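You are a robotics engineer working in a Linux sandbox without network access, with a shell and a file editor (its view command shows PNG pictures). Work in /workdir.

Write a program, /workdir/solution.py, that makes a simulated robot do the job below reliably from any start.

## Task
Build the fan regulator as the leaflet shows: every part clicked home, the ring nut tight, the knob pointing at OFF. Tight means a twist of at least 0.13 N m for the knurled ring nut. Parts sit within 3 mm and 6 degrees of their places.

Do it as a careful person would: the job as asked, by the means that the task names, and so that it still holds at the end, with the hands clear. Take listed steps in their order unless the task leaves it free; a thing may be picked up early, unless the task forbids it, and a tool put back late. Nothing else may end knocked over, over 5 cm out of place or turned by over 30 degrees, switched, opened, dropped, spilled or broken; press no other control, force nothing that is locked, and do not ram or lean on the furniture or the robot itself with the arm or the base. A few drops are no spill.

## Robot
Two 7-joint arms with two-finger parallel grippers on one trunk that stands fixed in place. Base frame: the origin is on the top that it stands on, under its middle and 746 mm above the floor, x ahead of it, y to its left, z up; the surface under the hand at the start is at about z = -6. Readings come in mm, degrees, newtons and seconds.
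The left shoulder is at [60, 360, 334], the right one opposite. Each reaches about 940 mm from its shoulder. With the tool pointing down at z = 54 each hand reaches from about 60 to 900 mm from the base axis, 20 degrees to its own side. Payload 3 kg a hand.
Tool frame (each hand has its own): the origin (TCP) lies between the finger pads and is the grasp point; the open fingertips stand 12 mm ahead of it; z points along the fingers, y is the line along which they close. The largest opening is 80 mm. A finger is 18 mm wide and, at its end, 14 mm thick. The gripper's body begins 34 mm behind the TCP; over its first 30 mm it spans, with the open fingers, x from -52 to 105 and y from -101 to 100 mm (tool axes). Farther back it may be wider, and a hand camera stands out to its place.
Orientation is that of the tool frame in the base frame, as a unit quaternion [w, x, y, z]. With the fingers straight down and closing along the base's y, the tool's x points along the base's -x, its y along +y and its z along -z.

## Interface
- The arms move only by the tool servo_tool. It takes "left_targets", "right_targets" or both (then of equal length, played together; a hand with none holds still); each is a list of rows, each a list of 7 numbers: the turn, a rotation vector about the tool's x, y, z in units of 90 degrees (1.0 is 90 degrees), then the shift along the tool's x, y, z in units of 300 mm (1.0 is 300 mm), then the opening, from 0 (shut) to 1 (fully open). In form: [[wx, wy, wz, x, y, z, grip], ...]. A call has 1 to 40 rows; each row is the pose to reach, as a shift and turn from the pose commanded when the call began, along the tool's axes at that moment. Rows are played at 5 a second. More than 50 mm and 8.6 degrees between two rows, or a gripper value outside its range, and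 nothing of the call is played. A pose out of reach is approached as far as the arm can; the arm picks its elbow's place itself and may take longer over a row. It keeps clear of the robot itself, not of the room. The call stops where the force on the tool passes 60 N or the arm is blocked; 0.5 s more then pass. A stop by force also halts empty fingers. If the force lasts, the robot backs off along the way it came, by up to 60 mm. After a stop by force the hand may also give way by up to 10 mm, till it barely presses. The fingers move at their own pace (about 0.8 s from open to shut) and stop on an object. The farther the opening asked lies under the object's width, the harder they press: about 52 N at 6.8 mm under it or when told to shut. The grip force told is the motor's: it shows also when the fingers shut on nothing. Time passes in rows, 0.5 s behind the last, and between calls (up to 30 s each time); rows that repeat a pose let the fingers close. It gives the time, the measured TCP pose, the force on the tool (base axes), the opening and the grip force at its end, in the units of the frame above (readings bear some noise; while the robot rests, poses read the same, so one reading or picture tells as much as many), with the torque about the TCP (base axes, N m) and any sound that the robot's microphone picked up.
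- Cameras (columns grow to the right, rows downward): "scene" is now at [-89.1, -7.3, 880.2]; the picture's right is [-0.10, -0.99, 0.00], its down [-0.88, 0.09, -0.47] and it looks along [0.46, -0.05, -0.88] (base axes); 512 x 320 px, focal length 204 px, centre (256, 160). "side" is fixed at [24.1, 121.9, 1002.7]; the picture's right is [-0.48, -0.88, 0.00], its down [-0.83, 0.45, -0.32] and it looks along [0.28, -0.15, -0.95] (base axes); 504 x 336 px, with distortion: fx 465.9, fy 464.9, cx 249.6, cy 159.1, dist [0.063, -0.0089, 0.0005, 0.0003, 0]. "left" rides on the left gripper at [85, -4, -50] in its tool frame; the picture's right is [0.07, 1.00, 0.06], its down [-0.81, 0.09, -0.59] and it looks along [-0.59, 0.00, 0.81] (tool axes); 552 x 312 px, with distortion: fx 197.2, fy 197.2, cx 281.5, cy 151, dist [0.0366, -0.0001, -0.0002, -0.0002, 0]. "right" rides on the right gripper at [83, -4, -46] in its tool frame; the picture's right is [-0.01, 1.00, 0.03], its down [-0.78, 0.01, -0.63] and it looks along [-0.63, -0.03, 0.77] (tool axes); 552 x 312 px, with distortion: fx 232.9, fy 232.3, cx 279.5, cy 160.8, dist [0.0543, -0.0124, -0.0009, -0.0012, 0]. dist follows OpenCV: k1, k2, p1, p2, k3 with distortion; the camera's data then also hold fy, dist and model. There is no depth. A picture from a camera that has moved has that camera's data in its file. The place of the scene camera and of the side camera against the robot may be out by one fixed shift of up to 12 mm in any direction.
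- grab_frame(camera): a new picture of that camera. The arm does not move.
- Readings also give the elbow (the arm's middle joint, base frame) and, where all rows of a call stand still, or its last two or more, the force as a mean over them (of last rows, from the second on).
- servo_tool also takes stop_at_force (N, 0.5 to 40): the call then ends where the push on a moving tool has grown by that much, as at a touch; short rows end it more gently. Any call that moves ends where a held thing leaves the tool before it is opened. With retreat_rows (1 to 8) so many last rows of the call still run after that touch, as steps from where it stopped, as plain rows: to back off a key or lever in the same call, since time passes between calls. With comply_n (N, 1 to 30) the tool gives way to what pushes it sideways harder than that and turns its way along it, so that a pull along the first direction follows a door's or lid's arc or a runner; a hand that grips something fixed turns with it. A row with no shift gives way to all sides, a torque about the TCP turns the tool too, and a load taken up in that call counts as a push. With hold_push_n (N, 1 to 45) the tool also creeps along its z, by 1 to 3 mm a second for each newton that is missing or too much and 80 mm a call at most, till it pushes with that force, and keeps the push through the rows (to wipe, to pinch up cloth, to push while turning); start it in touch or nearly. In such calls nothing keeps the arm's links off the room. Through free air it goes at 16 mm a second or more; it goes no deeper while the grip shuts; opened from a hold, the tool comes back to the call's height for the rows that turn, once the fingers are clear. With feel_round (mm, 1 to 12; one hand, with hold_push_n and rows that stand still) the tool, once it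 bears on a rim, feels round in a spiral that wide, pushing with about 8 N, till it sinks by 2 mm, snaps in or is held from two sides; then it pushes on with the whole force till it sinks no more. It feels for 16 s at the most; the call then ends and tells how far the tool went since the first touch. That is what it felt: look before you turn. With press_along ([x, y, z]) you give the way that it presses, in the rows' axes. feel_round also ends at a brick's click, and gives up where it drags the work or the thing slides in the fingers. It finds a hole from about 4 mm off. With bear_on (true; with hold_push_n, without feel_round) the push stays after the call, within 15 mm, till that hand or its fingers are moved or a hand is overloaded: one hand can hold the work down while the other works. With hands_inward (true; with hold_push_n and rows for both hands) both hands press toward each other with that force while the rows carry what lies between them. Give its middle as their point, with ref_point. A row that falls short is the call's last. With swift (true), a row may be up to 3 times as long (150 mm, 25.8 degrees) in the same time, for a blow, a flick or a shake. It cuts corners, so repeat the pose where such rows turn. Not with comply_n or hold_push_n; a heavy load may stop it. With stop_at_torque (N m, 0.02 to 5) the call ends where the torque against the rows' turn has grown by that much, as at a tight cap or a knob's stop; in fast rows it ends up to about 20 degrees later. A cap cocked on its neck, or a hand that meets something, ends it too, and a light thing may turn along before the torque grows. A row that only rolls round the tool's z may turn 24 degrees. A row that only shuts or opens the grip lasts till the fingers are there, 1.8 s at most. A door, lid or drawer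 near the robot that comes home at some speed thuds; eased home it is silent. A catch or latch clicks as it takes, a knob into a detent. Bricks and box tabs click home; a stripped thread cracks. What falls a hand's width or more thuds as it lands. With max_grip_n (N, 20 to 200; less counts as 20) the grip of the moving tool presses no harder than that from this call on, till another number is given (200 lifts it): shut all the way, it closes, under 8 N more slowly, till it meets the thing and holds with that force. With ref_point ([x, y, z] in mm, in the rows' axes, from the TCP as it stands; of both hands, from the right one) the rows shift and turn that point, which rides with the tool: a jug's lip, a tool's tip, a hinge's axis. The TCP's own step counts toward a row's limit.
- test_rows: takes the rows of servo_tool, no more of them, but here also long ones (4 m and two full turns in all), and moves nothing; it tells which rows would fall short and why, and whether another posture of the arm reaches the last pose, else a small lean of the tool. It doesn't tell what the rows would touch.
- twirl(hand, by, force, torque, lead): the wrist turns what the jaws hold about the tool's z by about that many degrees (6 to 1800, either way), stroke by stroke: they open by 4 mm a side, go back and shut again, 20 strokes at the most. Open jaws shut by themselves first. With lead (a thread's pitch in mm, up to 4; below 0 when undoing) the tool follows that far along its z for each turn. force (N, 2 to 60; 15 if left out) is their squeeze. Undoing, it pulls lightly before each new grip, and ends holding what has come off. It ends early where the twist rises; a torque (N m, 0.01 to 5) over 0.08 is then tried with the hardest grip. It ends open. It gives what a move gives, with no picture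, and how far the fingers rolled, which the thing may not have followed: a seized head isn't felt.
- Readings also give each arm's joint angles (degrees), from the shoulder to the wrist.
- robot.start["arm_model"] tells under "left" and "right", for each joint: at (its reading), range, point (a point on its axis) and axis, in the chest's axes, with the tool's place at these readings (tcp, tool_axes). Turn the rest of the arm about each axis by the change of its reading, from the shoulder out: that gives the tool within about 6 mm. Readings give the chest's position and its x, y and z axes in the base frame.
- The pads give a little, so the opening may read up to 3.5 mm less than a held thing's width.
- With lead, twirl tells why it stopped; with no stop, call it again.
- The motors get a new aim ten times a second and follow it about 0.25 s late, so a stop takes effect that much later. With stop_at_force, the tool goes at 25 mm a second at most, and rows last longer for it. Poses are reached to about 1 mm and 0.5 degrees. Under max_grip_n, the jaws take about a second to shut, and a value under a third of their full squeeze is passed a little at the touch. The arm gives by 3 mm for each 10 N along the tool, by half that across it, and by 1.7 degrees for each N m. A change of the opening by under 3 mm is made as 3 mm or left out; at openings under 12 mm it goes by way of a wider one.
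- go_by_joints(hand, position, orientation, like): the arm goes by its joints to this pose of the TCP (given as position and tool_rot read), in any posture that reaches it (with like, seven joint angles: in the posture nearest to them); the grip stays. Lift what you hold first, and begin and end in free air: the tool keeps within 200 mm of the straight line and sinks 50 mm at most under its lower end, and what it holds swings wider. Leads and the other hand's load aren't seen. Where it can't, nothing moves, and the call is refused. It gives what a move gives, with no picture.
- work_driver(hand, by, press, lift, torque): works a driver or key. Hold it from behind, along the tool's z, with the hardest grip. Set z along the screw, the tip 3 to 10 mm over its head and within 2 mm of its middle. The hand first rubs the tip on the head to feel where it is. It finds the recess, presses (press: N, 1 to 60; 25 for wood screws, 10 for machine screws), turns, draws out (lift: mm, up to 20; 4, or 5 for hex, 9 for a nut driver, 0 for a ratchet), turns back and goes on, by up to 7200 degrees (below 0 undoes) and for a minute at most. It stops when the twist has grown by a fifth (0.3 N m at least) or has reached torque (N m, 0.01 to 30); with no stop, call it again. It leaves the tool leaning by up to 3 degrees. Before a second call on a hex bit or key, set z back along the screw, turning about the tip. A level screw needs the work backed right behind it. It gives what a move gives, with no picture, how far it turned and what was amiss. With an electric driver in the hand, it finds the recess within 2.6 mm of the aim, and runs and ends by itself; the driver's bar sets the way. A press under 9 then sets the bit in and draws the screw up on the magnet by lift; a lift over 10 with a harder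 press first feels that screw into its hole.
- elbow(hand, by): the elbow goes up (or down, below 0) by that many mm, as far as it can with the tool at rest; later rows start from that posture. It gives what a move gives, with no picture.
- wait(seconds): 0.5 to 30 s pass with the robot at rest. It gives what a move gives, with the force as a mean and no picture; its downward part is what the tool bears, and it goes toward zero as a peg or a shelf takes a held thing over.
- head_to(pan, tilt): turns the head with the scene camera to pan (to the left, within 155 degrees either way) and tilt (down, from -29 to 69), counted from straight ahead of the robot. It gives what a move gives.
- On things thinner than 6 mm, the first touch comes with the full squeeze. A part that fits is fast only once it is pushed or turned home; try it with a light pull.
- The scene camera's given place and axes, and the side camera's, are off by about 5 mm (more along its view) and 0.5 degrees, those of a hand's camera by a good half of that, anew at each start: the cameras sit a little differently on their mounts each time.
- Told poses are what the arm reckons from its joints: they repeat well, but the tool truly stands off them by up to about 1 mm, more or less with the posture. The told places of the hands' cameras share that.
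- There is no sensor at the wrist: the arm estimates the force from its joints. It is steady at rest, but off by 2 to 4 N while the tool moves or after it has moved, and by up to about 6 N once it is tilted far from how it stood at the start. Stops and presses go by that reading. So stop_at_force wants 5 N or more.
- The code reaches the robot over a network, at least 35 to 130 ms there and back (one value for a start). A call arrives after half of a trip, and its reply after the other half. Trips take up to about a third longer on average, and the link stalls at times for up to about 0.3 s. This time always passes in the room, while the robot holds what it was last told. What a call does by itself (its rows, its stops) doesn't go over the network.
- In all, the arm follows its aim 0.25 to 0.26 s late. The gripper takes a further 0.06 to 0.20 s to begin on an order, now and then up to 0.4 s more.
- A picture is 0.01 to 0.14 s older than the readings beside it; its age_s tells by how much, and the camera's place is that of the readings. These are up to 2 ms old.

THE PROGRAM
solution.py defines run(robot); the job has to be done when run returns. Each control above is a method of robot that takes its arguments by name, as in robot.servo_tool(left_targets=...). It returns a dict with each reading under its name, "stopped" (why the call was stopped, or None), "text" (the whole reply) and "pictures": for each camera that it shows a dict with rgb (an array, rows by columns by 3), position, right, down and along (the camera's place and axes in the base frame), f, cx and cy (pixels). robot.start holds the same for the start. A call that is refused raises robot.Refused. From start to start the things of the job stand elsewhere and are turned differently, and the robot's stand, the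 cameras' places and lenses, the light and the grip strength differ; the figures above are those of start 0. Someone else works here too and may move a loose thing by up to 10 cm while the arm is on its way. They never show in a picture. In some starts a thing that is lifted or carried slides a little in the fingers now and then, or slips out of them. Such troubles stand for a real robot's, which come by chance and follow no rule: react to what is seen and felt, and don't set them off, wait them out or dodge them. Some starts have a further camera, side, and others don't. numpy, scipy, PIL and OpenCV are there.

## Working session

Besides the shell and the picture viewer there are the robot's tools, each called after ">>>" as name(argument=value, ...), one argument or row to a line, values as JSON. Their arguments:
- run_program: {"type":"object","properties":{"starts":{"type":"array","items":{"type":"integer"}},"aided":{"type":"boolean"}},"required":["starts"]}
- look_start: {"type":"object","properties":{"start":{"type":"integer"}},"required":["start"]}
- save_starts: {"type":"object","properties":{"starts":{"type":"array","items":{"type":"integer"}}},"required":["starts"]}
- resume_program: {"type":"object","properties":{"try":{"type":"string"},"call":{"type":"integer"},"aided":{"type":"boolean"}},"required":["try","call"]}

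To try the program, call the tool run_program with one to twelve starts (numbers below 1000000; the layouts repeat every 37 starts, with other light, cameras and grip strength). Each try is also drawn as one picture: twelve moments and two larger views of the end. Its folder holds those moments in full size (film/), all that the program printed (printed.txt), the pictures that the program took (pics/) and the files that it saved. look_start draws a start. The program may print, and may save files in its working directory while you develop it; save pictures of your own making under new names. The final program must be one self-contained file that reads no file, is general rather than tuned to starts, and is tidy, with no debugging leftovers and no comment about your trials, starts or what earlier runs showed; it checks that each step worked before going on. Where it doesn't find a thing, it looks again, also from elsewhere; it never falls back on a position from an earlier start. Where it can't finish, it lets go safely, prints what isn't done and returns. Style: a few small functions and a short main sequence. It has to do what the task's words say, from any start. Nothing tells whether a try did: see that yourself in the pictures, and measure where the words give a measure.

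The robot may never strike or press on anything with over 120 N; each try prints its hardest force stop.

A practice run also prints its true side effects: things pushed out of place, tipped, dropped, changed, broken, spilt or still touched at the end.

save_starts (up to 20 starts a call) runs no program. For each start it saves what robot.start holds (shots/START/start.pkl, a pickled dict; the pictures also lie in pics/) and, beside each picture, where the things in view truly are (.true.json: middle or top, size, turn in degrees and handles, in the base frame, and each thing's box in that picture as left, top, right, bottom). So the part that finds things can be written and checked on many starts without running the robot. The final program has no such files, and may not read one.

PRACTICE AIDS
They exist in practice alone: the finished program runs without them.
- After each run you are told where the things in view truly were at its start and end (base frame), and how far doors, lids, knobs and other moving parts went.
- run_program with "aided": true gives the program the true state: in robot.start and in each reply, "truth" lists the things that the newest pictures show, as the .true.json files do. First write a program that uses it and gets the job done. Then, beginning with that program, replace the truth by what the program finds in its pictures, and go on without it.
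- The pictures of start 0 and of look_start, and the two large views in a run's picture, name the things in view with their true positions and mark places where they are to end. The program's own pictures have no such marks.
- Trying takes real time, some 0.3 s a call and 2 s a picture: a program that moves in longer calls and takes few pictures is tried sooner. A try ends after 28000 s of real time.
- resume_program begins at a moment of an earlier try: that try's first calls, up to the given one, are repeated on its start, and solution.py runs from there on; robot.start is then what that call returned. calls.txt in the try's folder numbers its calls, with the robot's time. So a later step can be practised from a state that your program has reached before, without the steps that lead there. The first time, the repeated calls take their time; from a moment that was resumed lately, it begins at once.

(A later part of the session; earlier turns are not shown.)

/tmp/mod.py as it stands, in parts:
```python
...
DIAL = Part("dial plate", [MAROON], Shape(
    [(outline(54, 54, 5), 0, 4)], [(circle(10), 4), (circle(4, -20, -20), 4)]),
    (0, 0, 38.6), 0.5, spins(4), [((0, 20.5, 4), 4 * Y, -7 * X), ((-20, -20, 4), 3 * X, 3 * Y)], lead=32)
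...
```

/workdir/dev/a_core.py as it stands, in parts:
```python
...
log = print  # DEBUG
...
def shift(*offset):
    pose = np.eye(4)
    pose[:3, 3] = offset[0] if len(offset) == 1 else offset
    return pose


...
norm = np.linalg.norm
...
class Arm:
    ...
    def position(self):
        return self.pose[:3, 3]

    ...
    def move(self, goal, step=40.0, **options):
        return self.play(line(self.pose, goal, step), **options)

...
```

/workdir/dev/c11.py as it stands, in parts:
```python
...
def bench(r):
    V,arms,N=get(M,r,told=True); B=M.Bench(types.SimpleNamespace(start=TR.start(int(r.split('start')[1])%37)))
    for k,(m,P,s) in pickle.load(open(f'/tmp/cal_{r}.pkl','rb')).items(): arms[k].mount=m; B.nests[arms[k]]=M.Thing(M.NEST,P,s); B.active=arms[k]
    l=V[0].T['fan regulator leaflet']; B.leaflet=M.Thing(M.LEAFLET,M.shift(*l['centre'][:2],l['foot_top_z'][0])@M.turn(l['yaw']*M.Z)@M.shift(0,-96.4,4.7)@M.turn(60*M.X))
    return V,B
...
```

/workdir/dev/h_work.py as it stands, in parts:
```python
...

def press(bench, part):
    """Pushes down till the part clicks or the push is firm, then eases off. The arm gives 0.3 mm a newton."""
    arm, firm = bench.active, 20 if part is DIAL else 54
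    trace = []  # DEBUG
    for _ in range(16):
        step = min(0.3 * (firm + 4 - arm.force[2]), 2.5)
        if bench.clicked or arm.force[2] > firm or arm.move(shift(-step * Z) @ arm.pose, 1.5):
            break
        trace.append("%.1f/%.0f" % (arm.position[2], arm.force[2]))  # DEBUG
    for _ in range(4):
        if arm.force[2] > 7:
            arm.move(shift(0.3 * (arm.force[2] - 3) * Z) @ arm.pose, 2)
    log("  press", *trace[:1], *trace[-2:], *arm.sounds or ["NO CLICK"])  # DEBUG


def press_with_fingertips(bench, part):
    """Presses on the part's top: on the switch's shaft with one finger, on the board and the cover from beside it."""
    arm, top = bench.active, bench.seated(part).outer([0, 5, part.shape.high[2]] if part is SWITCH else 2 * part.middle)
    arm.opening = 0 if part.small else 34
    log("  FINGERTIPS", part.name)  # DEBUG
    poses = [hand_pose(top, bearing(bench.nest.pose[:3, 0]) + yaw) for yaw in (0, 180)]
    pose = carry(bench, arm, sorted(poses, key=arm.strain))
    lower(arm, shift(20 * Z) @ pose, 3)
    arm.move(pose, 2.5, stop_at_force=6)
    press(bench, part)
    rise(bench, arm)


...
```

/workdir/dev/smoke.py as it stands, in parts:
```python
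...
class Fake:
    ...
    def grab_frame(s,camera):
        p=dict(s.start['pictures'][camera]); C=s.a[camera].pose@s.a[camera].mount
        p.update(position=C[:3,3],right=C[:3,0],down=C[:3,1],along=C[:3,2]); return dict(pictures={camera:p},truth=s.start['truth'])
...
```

```bash
cd /workdir/dev; cat d_move.py; cat mkd.sh mk.sh; cat x_nut.py | head -40
```

```text
# ---------------------------------------------------------------- moving about

def box_points(low, high, spacing):
    """Points over the surface of a box."""
    axes = [np.linspace(a, b, int(np.ceil((b - a) / spacing)) + 1) for a, b in zip(low, high)]
    points = np.stack(np.meshgrid(*axes), -1).reshape(-1, 3)
    return points[np.any((points == low) | (points == high), 1)]


FINGER_POINTS = np.vstack([box_points(c.min(0), c.max(0), 3.6) for c in FINGER.corners])
BODY_POINTS = np.vstack([box_points([-24, -103, -60], [24, 103, -32], 7),
                         box_points([-34, -103, -100], [34, 103, -70], 30),
                         box_points([-52.5, -20, -80], [-24, 20, -45], 12),
                         *[np.c_[circle(124)[::2], np.full(12, z)] for z in range(-105, -300, -45)]])
CAMERA_POINTS = box_points([-24, -16, -28], [24, 16, 1], 10)


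def hand_points(arm, tool, opening):
    return np.vstack([finger.outer(FINGER_POINTS) for finger in fingers(tool, opening)]
                     + [apply(tool, BODY_POINTS), apply(tool @ arm.mount, CAMERA_POINTS)])


def is_clear(points, obstacles, margin):
    for thing in obstacles:
        local = thing.inner(points)
        near = (local > thing.shape.low - margin) & (local < thing.shape.high + margin)
        near = near[:, 0] & near[:, 1] & near[:, 2]
        if near.any() and thing.shape.distance(local[near]).min() < margin:
            return False
    return True


def raised(pose, height):
    return shift(max(height - pose[2, 3], 0) * Z) @ pose


def routes(arm, goal, obstacles):
    """Clear ways to the goal: up, across and down, the shortest first."""
    hub = hand_pose([370, 200 * arm.sign, 0], -35 * arm.sign)
    for lift, stops in [(0, []), (40, []), (90, []), (90, [hub]), (200, []), (200, [hub]), (330, [hub])]:
        height = min(arm.position[2], goal[2, 3], 150) + lift
        corners = [raised(pose, height) for pose in [arm.pose, *stops, goal]]
        across = [pose for a, b in zip(corners, corners[1:]) for pose in arm.sweep(a, b)]
        if all(is_clear(swept_points(arm, pose), obstacles, 9) for pose in across[:-1]):
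            yield through(arm.pose, [corners[0], *across, goal])


def swept_points(arm, tool):
    points = hand_points(arm, tool, max(arm.width, arm.opening))
    return np.vstack([points, apply(tool, arm.load.outer(arm.load.shape.edges[::3, :3]))]) if arm.load else points


def suits_elbow(arm, path, walls, twist):
    """Whether the elbow stays off the walls along the path, and the upper arm within this twist."""
    postures = np.array(list(arm.postures_along(path)))
    elbows = np.array([arm.forward(joints)[2] for joints in postures[::2]])
    return (abs(postures[:, 2]).max() < max(abs(arm.joints[2]) + 20, twist)
            and all(wall.distance(elbows).min() > min(wall.distance(elbows[0]) - 5, 135) for wall in walls))


def travel(bench, arm, goal, onward=(), twist=80):
    """Takes the hand to the goal if it can get there and on through the onward poses."""
    arm.raise_elbow()
    for path in itertools.islice(routes(arm, goal, bench.airspace()), 4):
        whole = path + through(goal, list(onward))
        if not suits_elbow(arm, whole, bench.walls, twist): log("   ELBOW", twist, arm.side, arm.joints, goal[:3, 3], arm.posture(goal), list(arm.postures_along(whole))[-1].round())  # DEBUG
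        if suits_elbow(arm, whole, bench.walls, twist) and arm.can_follow(whole):
            if twist > 80: log("   PARK TWISTED", arm.side, arm.joints)  # DEBUG
            stop = arm.play(path)
            if stop: log("   stopped", stop[:120], arm.position, arm.joints)  # DEBUG
            if stop and "near the other arm" not in stop:
                raise Failed("the part slipped out" if "left the tool" in stop else "the arm was stopped on its way")
            if arm.is_at(goal, 15, 8) and not arm.is_at(goal, 1.5, 1):
                arm.wait()
                arm.settle(goal)
            if not arm.is_at(goal, 5, 3): log("   travel missed", arm.side, goal[:3, 3], arm.position, arm.joints, arm.reply["stopped"])  # DEBUG
            return arm.is_at(goal, 5, 3)
    return False


PARKED = [10, -2, 0, 48, 0, 134, 10]


def park(bench, arm):
    """Raises the arm high above everything, where it can untwist without swinging."""
    home = arm.forward(PARKED)[0]
    arrived = arm.is_at(home, 50, 3) or any(travel(bench, arm, shift(-40 * Z) @ home, (), twist) for twist in (80, 160))
    if not arrived:
        log("   PARK BY JOINTS", arm.side, arm.position, arm.joints)  # DEBUG
        path = line(arm.pose, raised(arm.pose, 300))
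        arm.play(path if suits_elbow(arm, path, bench.walls, 160) else path[:2])
    if not arrived or abs(arm.joints - PARKED)[::2].max() > 20:
        before = arm.joints  # DEBUG
        arm.call("go_by_joints", hand=arm.side, position=home[:3, 3].tolist(), orientation=[0, 0, 1, 0], like=PARKED)
        log("   untwist", arm.side, before.round(), "UNWIND ODD %s" % arm.joints if abs(arm.joints - PARKED).max() > 8 else "")  # DEBUG


Viewpoint = collections.namedtuple("Viewpoint", "cost arm pose sight wrist")


def viewpoints(arm, target, ceiling):
    """Poses above the ceiling from which the hand's camera sees the target."""
    inward = unit(np.cross(target - arm.shoulder, Z))
    points = hand_points(arm, np.eye(4), 80)
    for yaw, lean, tilt in itertools.product(range(0, 360, 30), (0, -20, -40, 20), (0, 25)):
        pose = shift(target) @ turn(lean * inward) @ hand_pose([0, 0, 0], yaw, tilt) @ shift(-arm.mount[:3, 3])
        sight = (pose @ turn(-(34 + tilt / 3) * Y))[:3, 2]
        distance = max((apply(pose, points)[:, 2].min() - ceiling) / sight[2], 135)
        pose = shift(-distance * sight) @ pose
        strain = arm.strain(pose) if distance < 240 and sight[2] < -0.55 else np.inf
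        if strain < 1.5:
            yield Viewpoint(strain + (abs(lean) + tilt + distance) / 100, arm, pose, sight, arm.posture(pose)[6])


def look_around(bench, arms, target, count=3):
    """Pictures of the target from different sides."""
    obstacles, views, taken = bench.obstacles(), [], []
    tall = [thing for thing in obstacles if thing.distance(target) > 8]
    options = [option for arm in arms for option in viewpoints(arm, target, bench.ceiling(target))
               if not any(thing.hides(target - 150 * option.sight, np.array([target]), 5)[0] for thing in tall)
               and is_clear(hand_points(arm, option.pose, 80), obstacles, 10)]

    def cost(option):
        likeness = sum(max(1 - angle_between(option.sight, sight) / 50, 0) for sight in taken)
        detour = abs(option.wrist - option.arm.joints[6]) / 600 + 2 * (option.arm is not bench.active)
        return option.cost + 2.5 * likeness + detour

    for _ in range(min(len(options), 25)):
        options.sort(key=cost)
        option = options.pop(0)
        option.arm.opening = 80
        if bench.go(option.arm, option.pose):
            views.append(option.arm.look())
            taken.append(option.sight)
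        if len(views) == count:
            break
    return views
#!/bin/bash
cd /workdir/dev; cat a_core.py b_fit.py c_kit.py d_move.py e_see.py f_plan.py g_bench.py h_work.py dbg.py > /workdir/solution.py; python undef.py /workdir/solution.py
#!/bin/bash
cd /workdir/dev; cat "$@" > /workdir/solution.py
import numpy as np
from scipy.spatial.transform import Rotation as Ro
f=open('log.txt','w')
def log(*a): print(*a,file=f,flush=True)
S={}
def pose(r):
    w,x,y,z=r['left_tool_rot']; return np.array(r['left_position']),Ro.from_quat([x,y,z,w])
def go(robot,p,R,step,grip=0,**kw):
    p0,R0=pose(S['r']); d=R0.inv().apply(p-p0); w=(R0.inv()*R).as_rotvec(degrees=True)
    n=int(max(np.linalg.norm(d)/step,np.linalg.norm(w)/8))+1
    S['r']=r=robot.servo_tool(left_targets=[[*(w*(k+1)/n/90),*(d*(k+1)/n/300),grip] for k in range(n)],**kw); return r
def run(robot):
    S['r']=robot.start; top,R0=pose(robot.start); rng=np.random.default_rng(0); Z=np.array([0,0,1.])
    top=top-10*Z-[0.4,0.2,0]
    for k in range(32):
        step,grip=[(2.4,200),(0.6,200),(5,200),(1.2,200)][k%4]
        if k%4==0: yaw=rng.uniform(-60,100); off=np.r_[rng.uniform(-.7,.7,2),0]
        R=R0*Ro.from_rotvec([0,0,yaw],degrees=True)
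        go(robot,top+off,R,5,max_grip_n=grip); go(robot,top+off,R,5)
        if abs(S['r']['left_joint angles'][2])>25: S['r']=robot.elbow(hand='left',by=100); go(robot,top+off,R,5)
        r=go(robot,top+off-15*Z,R,step,stop_at_force=6); h=r.get('heard'); out=[k,step,grip,round(yaw),np.round(r['left_position']-top,1),r['left_contact_force'],r['left_grip_force'],r['left_width'],h]
        if h:
            r=go(robot,pose(r)[0]+3*Z,R,1.5); out+=['lift',r['left_position'][2],r.get('heard')]
            for _ in range(8):
                r=go(robot,pose(r)[0]-2.5*Z,R,1.5)
                if r.get('heard') or r['left_contact_force'][2]>40: break
            out+=['press',r['left_contact_force'][2],r['left_position'][2],r.get('heard')]
            for _ in range(3):
                if r['left_contact_force'][2]>6: r=go(robot,pose(r)[0]+0.3*(r['left_contact_force'][2]-3)*Z,R,2)
        S['r']=r=robot.twirl(hand='left',by=-720,lead=-1.4,force=30); out+=['undo',r.get('fingers rolled'),(r['stopped'] or '')[:20],r.get('heard'),r['left_width']]
        log(*out)
        for _ in range(3):
            if 'come off' not in (r['stopped'] or ''):
                S['r']=r=robot.twirl(hand='left',by=-720,lead=-1.4,force=30); log('  again',r.get('fingers rolled'),(r['stopped'] or '')[:20],r.get('heard'),r['left_width'])
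        low=pose(r); r=go(robot,top,pose(r)[1],3); r.get('heard') and log('  rise',r['heard'])
        for _ in range(3):
            if r['left_width']<15:
                log('  lost',r['stopped'],r.get('heard')); go(robot,top,low[1],3,grip=0.5); go(robot,top,low[1],3,grip=0.5); go(robot,top-8*Z,low[1],3,grip=0.5); S['r']=r=robot.twirl(hand='left',by=-720,lead=-1.4,force=30); r=go(robot,top,pose(r)[1],3)
        if k%4==3:
            r=robot.grab_frame(camera='left'); log('   ',[(t['name'][-6:],t['centre'],t['yaw'],t['tilt']) for t in r['truth'] if t['name'] in('knurled ring nut','rotary switch')])
```

```bash
cd /workdir/runs; ls -d */ | wc -l; cat 0[67]*/log.txt 08*/log.txt 2>/dev/null | grep "  press" | python3 -c "
import sys,re,collections
c=collections.Counter()
for l in sys.stdin:
    m=re.findall(r'/(-?\d+)',l)
    if not m: continue
    f=int(m[-1]); c[('NO' if 'NO CLICK' in l else 'snap', f//5*5)]+=1
for k in sorted(c): print(k,c[k])
"
```

```text
293
('NO', 20) 91
('NO', 25) 1
('NO', 45) 4
('NO', 50) 16
('NO', 55) 12
('snap', 0) 2
('snap', 5) 18
('snap', 10) 116
('snap', 15) 87
('snap', 20) 51
('snap', 25) 40
('snap', 30) 25
('snap', 35) 38
('snap', 40) 39
('snap', 45) 24
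('snap', 50) 12
('snap', 55) 2
```

```bash
cd /workdir/dev; sed -n '/^class Arm/,/^class [B-Z]/p' a_core.py; cmp old/final81.py ../solution.py && echo final81 in place
```

```text
class Arm:
    EASY_JOINTS = np.array([[-100, -45, -1, 60, -60, 10, -175], [100, 60, 1, 160, 60, 140, 85]])
    LAST_JOINTS = np.array([[-150, -70, -2, 32, -115, -25, -203], [150, 90, 2, 173, 115, 170, 113]])

    def __init__(self, robot, side, sounds):
        self.robot, self.side, self.sounds = robot, side, sounds
        self.sign = 1 if side == "left" else -1
        model, chest = robot.start["arm_model"][side], robot.start["chest position"]
        self.links = list(zip(np.add(model["point"], chest), np.array(model["axis"]), model["at"]))
        self.shoulder = self.links[0][0]
        self.opening, self.load, self.colour_cast = 80.0, None, np.zeros(3)
        self.note(robot.start)
        self.first_pose = self.pose
        self.mount = self.told_mount = inv(self.pose) @ camera_pose(robot.start["pictures"][side])

    def call(self, control, **arguments):
        try:
            return self.note(getattr(self.robot, control)(**arguments))
        except self.robot.Refused as refusal:
            raise Failed(f"the robot refused a call ({refusal})") from refusal

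    def note(self, reply):
        w, x, y, z = reply[self.side + "_tool_rot"]
        self.pose = shift(reply[self.side + "_position"])
        self.pose[:3, :3] = Rotation.from_quat([x, y, z, w]).as_matrix()
        self.width = reply[self.side + "_width"]
        self.force = np.array(reply[self.side + "_contact_force"])
        self.joints = np.array(reply[self.side + "_joint angles"])
        self.elbow = np.array(reply[self.side + "_elbow"])
        self.sounds += re.findall(r"\w+", str(reply.get("heard") or ""))
        self.reply = reply  # DEBUG
        return reply

    @property
    def position(self):
        return self.pose[:3, 3]

    def look(self):
        reply = self.robot.grab_frame(camera=self.side)
        picture = reply["pictures"][self.side]
        return View(picture, camera_pose(picture) @ inv(self.told_mount), self)

    def rows(self, poses):
        rows, spin = [], np.zeros(3)
        for step in inv(self.pose) @ np.array(poses):
            short = rotvec_of(step)
            spin = min(short, short - 360 * unit(short), key=lambda option: norm(option - spin))
            rows.append(np.r_[spin / 90, step[:3, 3] / 300, self.opening / 80].tolist())
        return {self.side + "_targets": rows}

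    def play(self, poses, **options):
        """Runs through the poses; tells what stopped the arm, if anything did."""
        for first in range(0, len(poses), 35):
            batch = line(self.pose, poses[first]) + poses[first + 1:first + 35]
            if stop := self.call("servo_tool", **self.rows(batch[:40]), **options)["stopped"]:
                return stop
        return None

    def is_at(self, pose, mm, degrees):
        return are_near(self.pose, pose, mm, degrees)

    def move(self, goal, step=40.0, **options):
        return self.play(line(self.pose, goal, step), **options)

    def settle(self, goal):
        """Takes out what is left of the way to the goal, bit by bit because short moves overshoot."""
        for _ in range(4):
            if not self.is_at(goal, 0.5, 0.5):
                self.play(line(self.pose, goal, share=0.6))

    def wait(self):
        self.call("wait", seconds=0.5)

    def set_opening(self, opening, most_squeeze=200):
        self.opening = float(np.clip(opening, 0, 80))
        self.play([self.pose], max_grip_n=most_squeeze)

    def can_follow(self, poses):
        poses = poses[::-(len(poses) // 40 + 1)][::-1]
        try:
            reply = self.robot.test_rows(**self.rows(poses))
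        except self.robot.Refused:
            return False
        if "fall short" in reply["text"]: log("   short", self.side, poses[-1][:3, 3], self.posture(poses[-1]), len(poses), reply["text"].split("(")[1][:70])  # DEBUG
        return "fall short" not in reply["text"]

    def raise_elbow(self):
        """The elbow drifts sideways as the wrist turns; this brings it up again."""
        out = apply(self.pose, -150 * Z) - self.shoulder
        if abs(unit(np.cross(out, Z)) @ (self.elbow - self.shoulder)) > 90:
            self.call("elbow", hand=self.side, by=150)

    def forward(self, joints):
        """The tool's pose at these joint angles, how it moves with each of them, and the elbow's place."""
        pose, points, axes = np.eye(4), [], []
        for (point, axis, first), angle in zip(self.links, joints):
            points.append(apply(pose, point))
            axes.append(pose[:3, :3] @ axis)
            pose = pose @ shift(point) @ turn((angle - first) * axis) @ shift(-point)
        pose = pose @ self.first_pose
        return pose, np.c_[np.radians(np.cross(axes, pose[:3, 3] - points)), axes].T, points[3]

    def step_toward(self, joints, pose, moving=1):
        """The least turn of the moving joints that takes the tool toward the pose, and how far off it was."""
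        reached, slopes, _ = self.forward(joints)
        slopes, error = slopes * moving, difference(reached, pose)
        step = np.linalg.solve(slopes.T @ slopes + 1e-3 * np.eye(7), slopes.T @ error)
        return step * 30 / max(abs(step).max(), 30), norm(error)

    def postures_along(self, poses):
        """The joint angles that the arm will pick by itself as it runs through the poses."""
        joints = self.joints
        for pose in np.repeat(poses, 2, 0):
            joints = joints + self.step_toward(joints, pose)[0]
            yield joints

    def posture(self, pose):
        """The joint angles that reach the pose with the elbow up, or None."""
        heading = bearing(apply(pose, -150 * Z) - self.shoulder)
        yaw = bearing(-(turn(swing(pose[:3, 2], -Z)) @ pose)[:3, 0])
        joints = np.array([-self.sign * heading, 25, 0, 120, 0, 45, self.sign * (yaw - heading)])
        for _ in range(14):
            step, error = self.step_toward(joints, pose, np.arange(7) != 2)
            if error < 0.3:
                return np.r_[joints[:6], wrap(joints[6], -45)]
            joints = joints + step
        return None

    def strain(self, pose):
        """Zero for an easy pose, about one at a joint's limit, infinite beyond."""
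        joints = self.posture(pose)
        if joints is None:
            return np.inf
        used = np.maximum((joints - self.EASY_JOINTS) / (self.LAST_JOINTS - self.EASY_JOINTS), 0)
        return np.sum(used ** 2) if used.max() < 1 else np.inf

    def sweep(self, start, goal):
        """Poses from start to goal with the joints turning evenly, so that none runs into a limit."""
        first, last = self.posture(start), self.posture(goal)
        if first is None or last is None:
            return line(start, goal)
        fine = [self.forward(joints)[0] for joints in np.linspace(first, last, int(abs(last - first).max() / 1.5) + 2)]
        poses = [start]
        for pose, beyond in zip(fine, fine[1:]):
            if len(line(poses[-1], beyond)) > 1:
                poses.append(pose)
        return poses[1:] + [goal]
final81 in place
```

```bash
cd /workdir/dev; cat > x_press.py <<'EOF'


def run(robot):
    np.set_printoptions(suppress=True, precision=1)
    sounds = []
    side = min(("left", "right"), key=lambda s: norm(np.array(robot.start[s + "_position"]) - [372, 60, 40]))
    class R:
        start = {**robot.start, 'pictures': {s: robot.grab_frame(camera=s)['pictures'][s] for s in (side,)}}
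        Refused = robot.Refused
        servo_tool = staticmethod(robot.servo_tool)
    arm = Arm(R, side, sounds)
    arm.opening = 0
    print(side, arm.position, arm.force)
    for _ in range(16):
        step = min(0.3 * (58 - arm.force[2]), 2.5)
        if sounds or arm.force[2] > 54:
            break
        stop = arm.move(shift(*(0.15 * arm.force[:2]), -step) @ arm.pose, 1.5)
        print(arm.position, arm.force, arm.reply[side + "_moment"], *sounds, (stop or "")[:60])
        if stop:
            break
    for _ in range(8):
        if arm.force[2] > 7:
            arm.move(shift(*(0.15 * arm.force[:2]), min(0.3 * (arm.force[2] - 3), 4)) @ arm.pose, 2)
            print(" ease", arm.position, arm.force, *sounds)
EOF
cat a_core.py x_press.py | grep -v "log(" > ../solution.py; python3 -c "import ast;ast.parse(open('/workdir/solution.py').read())"
```

```text
(no output)
```

>>> resume_program(
  try="082_start3041",
  call=463,
)

```text
start 3041: the program ran to its end; ended at 736 s after 16 calls; force stops 2, the hardest at 64 N; side effects: fr medium is still touched; picture: runs/083_start3041/film.png
truly, at the start (base frame, mm): dial plate middle [400.0, -202.0, 20.0], turned 156.0 degrees; circuit board middle [426.0, 257.0, 21.0], turned -88.0 degrees; rotary switch middle [298.0, 304.0, 19.0], turned -173.0 degrees; large capacitor middle [295.0, 362.0, 12.0], turned -15.0 degrees; medium capacitor middle [350.0, 202.0, 11.0], turned -107.0 degrees; small capacitor middle [253.0, 89.0, 10.0], turned 178.0 degrees; ceramic resistor middle [272.0, 27.0, 11.0], turned 8.0 degrees; terminal block middle [335.0, 157.0, 11.0], turned -174.0 degrees; regulator cover middle [455.0, -52.0, 23.0], turned -56.0 degrees; knurled ring nut middle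 [227.0, -261.0, 6.0], turned -18.0 degrees; regulator knob middle [238.0, -152.0, 15.0], turned 0.0 degrees; fan regulator leaflet middle [610.0, 2.0, 128.0], turned -92.0 degrees; regulator base middle [371.0, 60.0, 16.0], turned -94.0 degrees; regulator kit board middle [362.0, 61.0, 7.0], turned -94.0 degrees
truly, at the end (base frame, mm): dial plate middle [400.0, -202.0, 20.0], turned 156.0 degrees; circuit board middle [372.0, 60.0, 21.0], turned -94.0 degrees; rotary switch middle [372.0, 60.0, 44.0], turned 86.0 degrees; large capacitor middle [295.0, 362.0, 12.0], turned -15.0 degrees; medium capacitor middle [374.0, 102.0, 28.0], turned 86.0 degrees; small capacitor middle [370.0, 38.0, 27.0], turned -92.0 degrees; ceramic resistor middle [273.0, 27.0, 11.0], turned 7.0 degrees; terminal block middle [335.0, 157.0, 11.0], turned -173.0 degrees; regulator cover middle [455.0, -52.0, 23.0], turned -56.0 degrees; knurled ring nut middle [226.0, -261.0, 6.0], turned -19.0 degrees; regulator knob middle [238.0, -152.0, 15.0], turned 0.0 degrees; regulator base middle [372.0, 60.0, 16.0], turned -93.0 degrees; regulator kit board middle [362.0, 61.0, 7.0], turned -94.0 degrees; fan regulator leaflet middle [610.0, 2.0, 128.0], turned -92.0 degrees
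right [375.2 101.6  49. ] [0.5 0.2 3.1]
[374.8 101.4  48.1] [-0.1  1.   5.8] [-0.38, 0.07, -0.04] 
[375.1 101.5  48. ] [-1.7  0.3 11.5] [-0.42, 0.1, -0.03] 
[375.1 101.7  47.9] [-1.  -0.9 15.7] [-0.44, 0.09, -0.04] 
[375.1 101.9  47.8] [-2.8 -3.7 23.1] [-0.51, 0.13, -0.04] 
[375.1 102.   47.5] [-3.6 -2.8 26.9] [-0.51, 0.16, -0.05] 
[375.1 102.2  47.4] [-3.  -2.7 32.6] [-0.52, 0.15, -0.05] 
[375.1 102.4  47.4] [-3.9 -4.2 37.3] [-0.55, 0.18, -0.05] 
[375.1 102.5  47.3] [-2.8 -3.3 40.6] [-0.52, 0.16, -0.05] 
[374.9 102.2  47.1] [-4.5 -6.4 47.8] [-0.48, 0.26, -0.06] snap 
 ease [374.8 102.3  47.2] [ 0.5 -0.2 36.9] snap
 ease [374.7 102.1  47.3] [ 2.7  3.  27.4] snap
 ease [374.6 101.9  47.4] [ 2.9  6.  18.7] snap
 ease [374.6 101.6  47.7] [ 2.8  6.5 10.4] snap
 ease [374.5 101.5  47.8] [3.5 3.7 7.4] snap
 ease [374.4 101.3  47.8] [1.9 4.  5.7] snap
```

>>> resume_program(
  try="082_start3041",
  call=348,
)

```text
start 3041: the program ran to its end; ended at 578 s after 18 calls; force stops 1, the hardest at 64 N; side effects: fr base is still touched; fr medium is still touched; picture: runs/084_start3041/film.png
truly, at the start (base frame, mm): dial plate middle [400.0, -202.0, 20.0], turned 156.0 degrees; circuit board middle [426.0, 257.0, 21.0], turned -88.0 degrees; rotary switch middle [298.0, 304.0, 19.0], turned -173.0 degrees; large capacitor middle [295.0, 362.0, 12.0], turned -15.0 degrees; medium capacitor middle [350.0, 202.0, 11.0], turned -107.0 degrees; small capacitor middle [253.0, 89.0, 10.0], turned 178.0 degrees; ceramic resistor middle [272.0, 27.0, 11.0], turned 8.0 degrees; terminal block middle [335.0, 157.0, 11.0], turned -174.0 degrees; regulator cover middle [455.0, -52.0, 23.0], turned -56.0 degrees; knurled ring nut middle [227.0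, -261.0, 6.0], turned -18.0 degrees; regulator knob middle [238.0, -152.0, 15.0], turned 0.0 degrees; fan regulator leaflet middle [610.0, 2.0, 128.0], turned -92.0 degrees; regulator base middle [371.0, 60.0, 16.0], turned -94.0 degrees; regulator kit board middle [362.0, 61.0, 7.0], turned -94.0 degrees
truly, at the end (base frame, mm): dial plate middle [400.0, -202.0, 20.0], turned 156.0 degrees; circuit board middle [371.0, 61.0, 21.0], turned -94.0 degrees; rotary switch middle [371.0, 61.0, 44.0], turned 86.0 degrees; large capacitor middle [295.0, 362.0, 12.0], turned -15.0 degrees; medium capacitor middle [373.0, 103.0, 29.0], turned 87.0 degrees; small capacitor middle [370.0, 39.0, 27.0], turned -92.0 degrees; ceramic resistor middle [272.0, 27.0, 11.0], turned 7.0 degrees; terminal block middle [335.0, 156.0, 11.0], turned -174.0 degrees; regulator cover middle [455.0, -52.0, 23.0], turned -56.0 degrees; knurled ring nut middle [226.0, -261.0, 6.0], turned -19.0 degrees; regulator knob middle [238.0, -152.0, 15.0], turned 0.0 degrees; regulator base middle [371.0, 61.0, 16.0], turned -93.0 degrees; regulator kit board middle [362.0, 61.0, 7.0], turned -94.0 degrees; fan regulator leaflet middle [610.0, 2.0, 128.0], turned -92.0 degrees
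left [374.6 102.3  41.8] [ 0.3 -0.5 -1.2]
[374.9 102.1  41.7] [-0.8  0.2  4. ] [-0.01, 0.09, 0.03] 
[375.  102.   41.6] [-2.8  1.9 12. ] [0.01, 0.16, 0.03] 
[375.1 101.9  41.5] [-2.2  1.1 16.6] [0.01, 0.14, 0.04] 
[375.2 101.9  40.9] [-4.9  1.  23.3] [-0.19, 0.12, -0.03] 
[375.3 101.6  39.3] [-2.4  2.2 24.9] [-0.18, -0.05, 0.13] 
[375.2 101.3  37.4] [-2.1  1.6 26.9] [-0.03, 0.09, 0.1] 
[375.1 101.3  37. ] [-0.8  0.  30.7] [-0.06, 0.06, 0.04] 
[375.2 101.4  36.9] [-2.6  0.6 36.6] [-0.01, 0.01, 0.04] 
[375.3 101.4  36.7] [-4.6  1.8 42.6] [-0.03, -0.03, 0.03] 
[375.2 101.3  36.5] [-4.4  3.5 50.3] [0.03, -0.07, 0.04] 
[375.2 101.5  35.5] [-3.9  3.4 52.9] [0.17, -0.02, 0.18] snap 
 ease [375.1 101.5  35.6] [-0.9 -0.7 41.2] snap
 ease [375.  101.6  35.6] [ 1.2 -2.8 32. ] snap
 ease [374.8 101.8  35.8] [ 3.8 -2.6 21.1] snap
 ease [373.6 102.6  36.9] [ 2.3 -1.1 13.7] snap pop
 ease [373.5 102.6  37. ] [ 1.6 -2.2  7.2] snap pop
 ease [373.3 102.6  37.1] [ 3.1 -0.8  2.6] snap pop
```

```bash
cd /workdir; cp dev/old/final81.py solution.py; cd runs; python3 - <<'EOF'
import glob,re,collections
rows=collections.defaultdict(list)
for f in sorted(glob.glob('0[5-8]*/log.txt')):
    part=None; tips=False
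    for l in open(f):
        m=re.match(r'^([a-z ]+) t\d+ call',l)
        if m: part=m.group(1)
        if 'FINGERTIPS' in l: tips=True
        if l.startswith('  press'):
            m=re.findall(r'(-?[\d.]+)/(-?\d+)',l)
            if m and not tips:
                rows[part].append((round(float(m[0][0])-float(m[-1][0]),1),round(float(m[0][0])-float(m[-2][0]),1) if len(m)>2 else 0,int(m[-1][1]),'pop' in l,'snap' in l,f[:14]))
            tips=False
for p,r in rows.items():
    print(p,len(r),'no click',sum(not x[4] for x in r),'pops',[(x[0],x[2]) for x in r if x[3]])
    print('   sunk before last step:',sorted(collections.Counter(int(x[1]) for x in r).items()),' forces',sorted(collections.Counter(x[2]//10*10 for x in r).items()))
EOF
grep -n "in_pocket\|small" ../dev/c_kit.py | head -20
```

```text
circuit board 94 no click 0 pops []
   sunk before last step: [(0, 89), (1, 3), (2, 2)]  forces [(0, 5), (10, 25), (20, 16), (30, 29), (40, 19)]
rotary switch 89 no click 1 pops [(8.7, 36)]
   sunk before last step: [(0, 88), (8, 1)]  forces [(0, 10), (10, 23), (20, 22), (30, 10), (40, 18), (50, 6)]
small capacitor 61 no click 1 pops []
   sunk before last step: [(0, 58), (2, 1), (4, 2)]  forces [(0, 11), (10, 27), (20, 9), (30, 9), (40, 2), (50, 3)]
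medium capacitor 68 no click 2 pops [(5.2, 49)]
   sunk before last step: [(0, 61), (1, 2), (2, 3), (4, 2)]  forces [(0, 8), (10, 34), (20, 12), (30, 7), (40, 4), (50, 3)]
large capacitor 91 no click 1 pops []
   sunk before last step: [(0, 85), (1, 6)]  forces [(0, 4), (10, 25), (20, 29), (30, 7), (40, 21), (50, 5)]
terminal block 65 no click 0 pops []
   sunk before last step: [(0, 65)]  forces [(0, 8), (10, 42), (20, 8), (30, 3), (40, 2), (50, 2)]
ceramic resistor 92 no click 0 pops []
   sunk before last step: [(0, 92)]  forces [(0, 3), (10, 79), (20, 10)]
cover 84 no click 0 pops []
   sunk before last step: [(0, 83), (1, 1)]  forces [(0, 9), (10, 37), (20, 8), (30, 17), (40, 13)]
dial plate 108 no click 108 pops []
   sunk before last step: [(0, 108)]  forces [(20, 108)]
knob 100 no click 1 pops []
   sunk before last step: [(0, 91), (1, 4), (2, 4), (3, 1)]  forces [(0, 3), (10, 23), (20, 26), (30, 30), (40, 18)]
20:        self.small = self.size.max() < 40
22:        self.in_pocket = self.small and not self.round
23:        self.ways_round = spins(2 if self.in_pocket else 1)
57:SMALL = block("small capacitor", RED, (7.6, 17.6, 15), 24)
```

```bash
cd /workdir/runs; python3 - <<'EOF'
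import glob,re,ast,numpy as np
R=[]
for f in sorted(glob.glob('0[6-8]*/spy.txt')):
    for l in open(f):
        m=re.match(r"\d+ t\d+ servo_tool (\w) \{'\w+': [12]\} (\[.*?\]) (\[.*?\])",l)
        if not m: continue
        p=np.array(ast.literal_eval(m.group(2))); F=np.array(ast.literal_eval(m.group(3)))
        if F[2]<28: continue
        s=1 if m.group(1)=='l' else -1
        o=p[:2]-[60,360*s]; d=np.linalg.norm(o); o/=d
        R.append((s,d,F[:2]@o/F[2],(o[0]*F[1]-o[1]*F[0])/F[2]))
R=np.array(R)
for s in (1,-1):
    for a in range(250,650,50):
        r=R[(R[:,0]==s)&(R[:,1]>=a)&(R[:,1]<a+50)]
        if len(r): print(s,a,len(r),r[:,2:].mean(0).round(2),r[:,2:].std(0).round(2))
EOF
grep -n "def shift" -A8 ../dev/a_core.py; grep -n "def unit" -A4 ../dev/a_core.py
```

```text
1 350 15 [-0.23 -0.01] [0.04 0.03]
1 400 108 [-0.25 -0.03] [0.06 0.05]
1 450 63 [-0.3  -0.02] [0.05 0.04]
1 500 32 [-0.33 -0.  ] [0.05 0.04]
-1 350 3 [-0.25  0.05] [0.02 0.04]
-1 400 47 [-0.25 -0.02] [0.07 0.05]
-1 450 101 [-0.32 -0.01] [0.07 0.04]
-1 500 49 [-0.36 -0.01] [0.05 0.02]
-1 550 96 [-0.38  0.01] [0.07 0.06]
-1 600 69 [-0.4   0.02] [0.06 0.04]
33:def shift(*offset):
34-    pose = np.eye(4)
35-    pose[:3, 3] = offset[0] if len(offset) == 1 else offset
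36-    return pose
37-
38-
39-def turn(rotvec):
40-    pose = np.eye(4)
41-    pose[:3, :3] = cv2.Rodrigues(np.radians(np.asarray(rotvec, float)))[0]
62:def unit(v):
63-    return v / (norm(v, axis=-1, keepdims=True) + 1e-12)
64-
65-
66-def wrap(angle, about=0.0):
```

```bash
cd /workdir/dev; mkdir -p old/v81; cp a_core.py b_fit.py c_kit.py d_move.py e_see.py f_plan.py g_bench.py h_work.py dbg.py old/v81/
python3 - <<'EOF'
s=open('x_press.py').read()
s=s.replace("shift(*(0.15 * arm.force[:2]), -step)","shift(-step * up)").replace("shift(*(0.15 * arm.force[:2]), min(0.3 * (arm.force[2] - 3), 4))","shift(0.3 * (arm.force[2] - 3) * up)")
s=s.replace("    print(side,","    up = np.r_[(arm.position - arm.shoulder)[:2] / 2000, 1]\n    print(up, side,")
open('x_press.py','w').write(s)
EOF
cat a_core.py x_press.py | grep -v "log(" > ../solution.py
```

```text
(no output)
```

>>> resume_program(
  try="082_start3041",
  call=463,
)

```text
start 3041: the program ran to its end; ended at 731 s after 11 calls; force stops 0; side effects: fr medium is still touched; picture: runs/085_start3041/film.png
truly, at the start (base frame, mm): dial plate middle [400.0, -202.0, 20.0], turned 156.0 degrees; circuit board middle [426.0, 257.0, 21.0], turned -88.0 degrees; rotary switch middle [298.0, 304.0, 19.0], turned -173.0 degrees; large capacitor middle [295.0, 362.0, 12.0], turned -15.0 degrees; medium capacitor middle [350.0, 202.0, 11.0], turned -107.0 degrees; small capacitor middle [253.0, 89.0, 10.0], turned 178.0 degrees; ceramic resistor middle [272.0, 27.0, 11.0], turned 8.0 degrees; terminal block middle [335.0, 157.0, 11.0], turned -174.0 degrees; regulator cover middle [455.0, -52.0, 23.0], turned -56.0 degrees; knurled ring nut middle [227.0, -261.0, 6.0], turned -18.0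 degrees; regulator knob middle [238.0, -152.0, 15.0], turned 0.0 degrees; fan regulator leaflet middle [610.0, 2.0, 128.0], turned -92.0 degrees; regulator base middle [371.0, 60.0, 16.0], turned -94.0 degrees; regulator kit board middle [362.0, 61.0, 7.0], turned -94.0 degrees
truly, at the end (base frame, mm): dial plate middle [400.0, -202.0, 20.0], turned 156.0 degrees; circuit board middle [372.0, 60.0, 21.0], turned -93.0 degrees; rotary switch middle [372.0, 60.0, 44.0], turned 87.0 degrees; large capacitor middle [295.0, 362.0, 12.0], turned -15.0 degrees; medium capacitor middle [375.0, 102.0, 28.0], turned 86.0 degrees; small capacitor middle [371.0, 37.0, 27.0], turned -92.0 degrees; ceramic resistor middle [273.0, 27.0, 11.0], turned 7.0 degrees; terminal block middle [335.0, 157.0, 11.0], turned -174.0 degrees; regulator cover middle [455.0, -52.0, 23.0], turned -56.0 degrees; knurled ring nut middle [226.0, -261.0, 6.0], turned -19.0 degrees; regulator knob middle [238.0, -152.0, 15.0], turned 0.0 degrees; regulator base middle [372.0, 60.0, 16.0], turned -94.0 degrees; regulator kit board middle [362.0, 61.0, 7.0], turned -94.0 degrees; fan regulator leaflet middle [610.0, 2.0, 128.0], turned -92.0 degrees
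[0.2 0.2 1. ] right [375.2 101.6  49. ] [0.5 0.2 3.1]
[374.7 101.   48.2] [-0.1  2.4  5.6] [-0.35, 0.09, -0.03] 
[374.6 101.   48. ] [ 0.6  2.6 10.3] [-0.36, 0.08, -0.03] 
[374.7 100.9  47.9] [-0.6  1.1 14.9] [-0.4, 0.09, -0.03] 
[374.6 100.9  47.8] [ 0.1  1.2 20.9] [-0.42, 0.1, -0.03] 
[374.7 101.   47.7] [-1.  -0.3 25.5] [-0.45, 0.13, -0.03] 
[374.6 101.   47.7] [-0.3 -0.1 30.7] [-0.48, 0.13, -0.04] 
[374.6 101.1  47.2] [-1.3  0.3 34.7] [-0.44, 0.16, -0.03] snap 
 ease [374.7 101.2  47.4] [ 1.   0.3 16.9] snap
 ease [374.7 101.2  47.5] [0.9 0.9 8.8] snap
 ease [374.6 101.2  47.6] [2.1 2.4 4. ] snap
```

>>> resume_program(
  try="082_start3041",
  call=348,
)

```text
start 3041: the program ran to its end; ended at 576 s after 15 calls; force stops 0; side effects: fr base is still touched; fr board is still touched; fr medium is still touched; picture: runs/086_start3041/film.png
truly, at the start (base frame, mm): dial plate middle [400.0, -202.0, 20.0], turned 156.0 degrees; circuit board middle [426.0, 257.0, 21.0], turned -88.0 degrees; rotary switch middle [298.0, 304.0, 19.0], turned -173.0 degrees; large capacitor middle [295.0, 362.0, 12.0], turned -15.0 degrees; medium capacitor middle [350.0, 202.0, 11.0], turned -107.0 degrees; small capacitor middle [253.0, 89.0, 10.0], turned 178.0 degrees; ceramic resistor middle [272.0, 27.0, 11.0], turned 8.0 degrees; terminal block middle [335.0, 157.0, 11.0], turned -174.0 degrees; regulator cover middle [455.0, -52.0, 23.0], turned -56.0 degrees; knurled ring nut middle [227.0, -261.0, 6.0], turned -18.0 degrees; regulator knob middle [238.0, -152.0, 15.0], turned 0.0 degrees; fan regulator leaflet middle [610.0, 2.0, 128.0], turned -92.0 degrees; regulator base middle [371.0, 60.0, 16.0], turned -94.0 degrees; regulator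 kit board middle [362.0, 61.0, 7.0], turned -94.0 degrees
truly, at the end (base frame, mm): dial plate middle [400.0, -202.0, 20.0], turned 156.0 degrees; circuit board middle [372.0, 61.0, 22.0], turned -94.0 degrees; rotary switch middle [372.0, 61.0, 45.0], turned 86.0 degrees; large capacitor middle [295.0, 362.0, 12.0], turned -14.0 degrees; medium capacitor middle [375.0, 103.0, 29.0], turned 86.0 degrees; small capacitor middle [371.0, 39.0, 28.0], turned -93.0 degrees; ceramic resistor middle [272.0, 27.0, 11.0], turned 7.0 degrees; terminal block middle [335.0, 156.0, 11.0], turned -174.0 degrees; regulator cover middle [455.0, -52.0, 23.0], turned -56.0 degrees; knurled ring nut middle [226.0, -261.0, 6.0], turned -19.0 degrees; regulator knob middle [238.0, -152.0, 15.0], turned 0.0 degrees; regulator base middle [372.0, 61.0, 16.0], turned -94.0 degrees; regulator kit board middle [362.0, 61.0, 7.0], turned -94.0 degrees; fan regulator leaflet middle [610.0, 2.0, 128.0], turned -92.0 degrees
[ 0.2 -0.1  1. ] left [374.6 102.3  41.8] [ 0.3 -0.5 -1.2]
[374.9 102.4  41.7] [-1.3 -1.9  3.4] [-0.05, 0.06, 0.04] 
[375.  102.5  41.6] [-1.  0. 11.] [-0.02, 0.08, 0.05] 
[375.1 102.4  41.5] [-2.4  1.  16.6] [0.0, 0.11, 0.06] 
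[375.1 102.5  41.1] [-2.1 -0.3 24.6] [0.07, 0.11, 0.08] 
[375.3 102.2  39.4] [-2.5  0.4 24.7] [0.06, -0.11, 0.07] 
[375.4 102.2  38.2] [-0.2 -1.5 26.8] [0.13, 0.01, 0.1] 
[375.4 102.4  37.1] [-1.8 -0.9 31.8] [0.01, 0.03, 0.09] 
[375.4 102.4  36.8] [-3.7 -0.2 37.1] [0.02, -0.02, 0.09] 
[375.3 102.3  36.6] [-3.1  0.9 42.2] [0.02, -0.09, 0.06] 
[375.1 102.2  36.4] [-5.7  0.  49.8] [0.02, -0.07, 0.08] 
[375.  102.2  35.6] [-4.6 -0.4 52.7] [0.21, -0.02, 0.17] snap 
 ease [375.  102.3  35.9] [-2.3 -2.5 16.2] snap
 ease [374.9 102.5  36.8] [-2.  -3.6  8.9] snap pop
 ease [374.9 102.5  37. ] [-0.6 -2.4  3.9] snap pop
```

```bash
cd /workdir/dev; python3 - <<'EOF'
s=open('h_work.py').read()
old=s[s.index("def press(bench, part):"):s.index("def press_with_fingertips")]
new='''def press(bench, part):
    """Pushes down till the part clicks, slides up in the fingers or the push is firm, then eases off.

    The arm gives 0.3 mm a newton, upward and a little outward; a move against that makes a straight push.
    """
    arm, firm = bench.active, 20 if part is DIAL else 52
    give = np.r_[(arm.position - arm.shoulder)[:2] / 2000, 1]
    deepest = arm.position[2] - (2 if arm.load and part.in_pocket else 20)
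    trace = []  # DEBUG
    for _ in range(16):
        step = min(0.3 * (firm + 4 - arm.force[2]), 2.5)
        enough = bench.clicked or arm.force[2] > firm or arm.position[2] < deepest
        if enough or arm.move(shift(-step * give) @ arm.pose, 1.5):
            break
        trace.append("%.1f/%.0f" % (arm.position[2], arm.force[2])); side = arm.force[:2]  # DEBUG
    for _ in range(4):
        if arm.force[2] > 7:
            arm.move(shift(0.3 * (arm.force[2] - 3) * give) @ arm.pose, 2)
    log("  press", *trace[:1], *trace[-2:], trace and side, *arm.sounds or ["NO CLICK"])  # DEBUG


'''
open('h_work.py','w').write(s.replace(old,new))
EOF
./mkd.sh
```

```text
unused __getattr__
unused os
```

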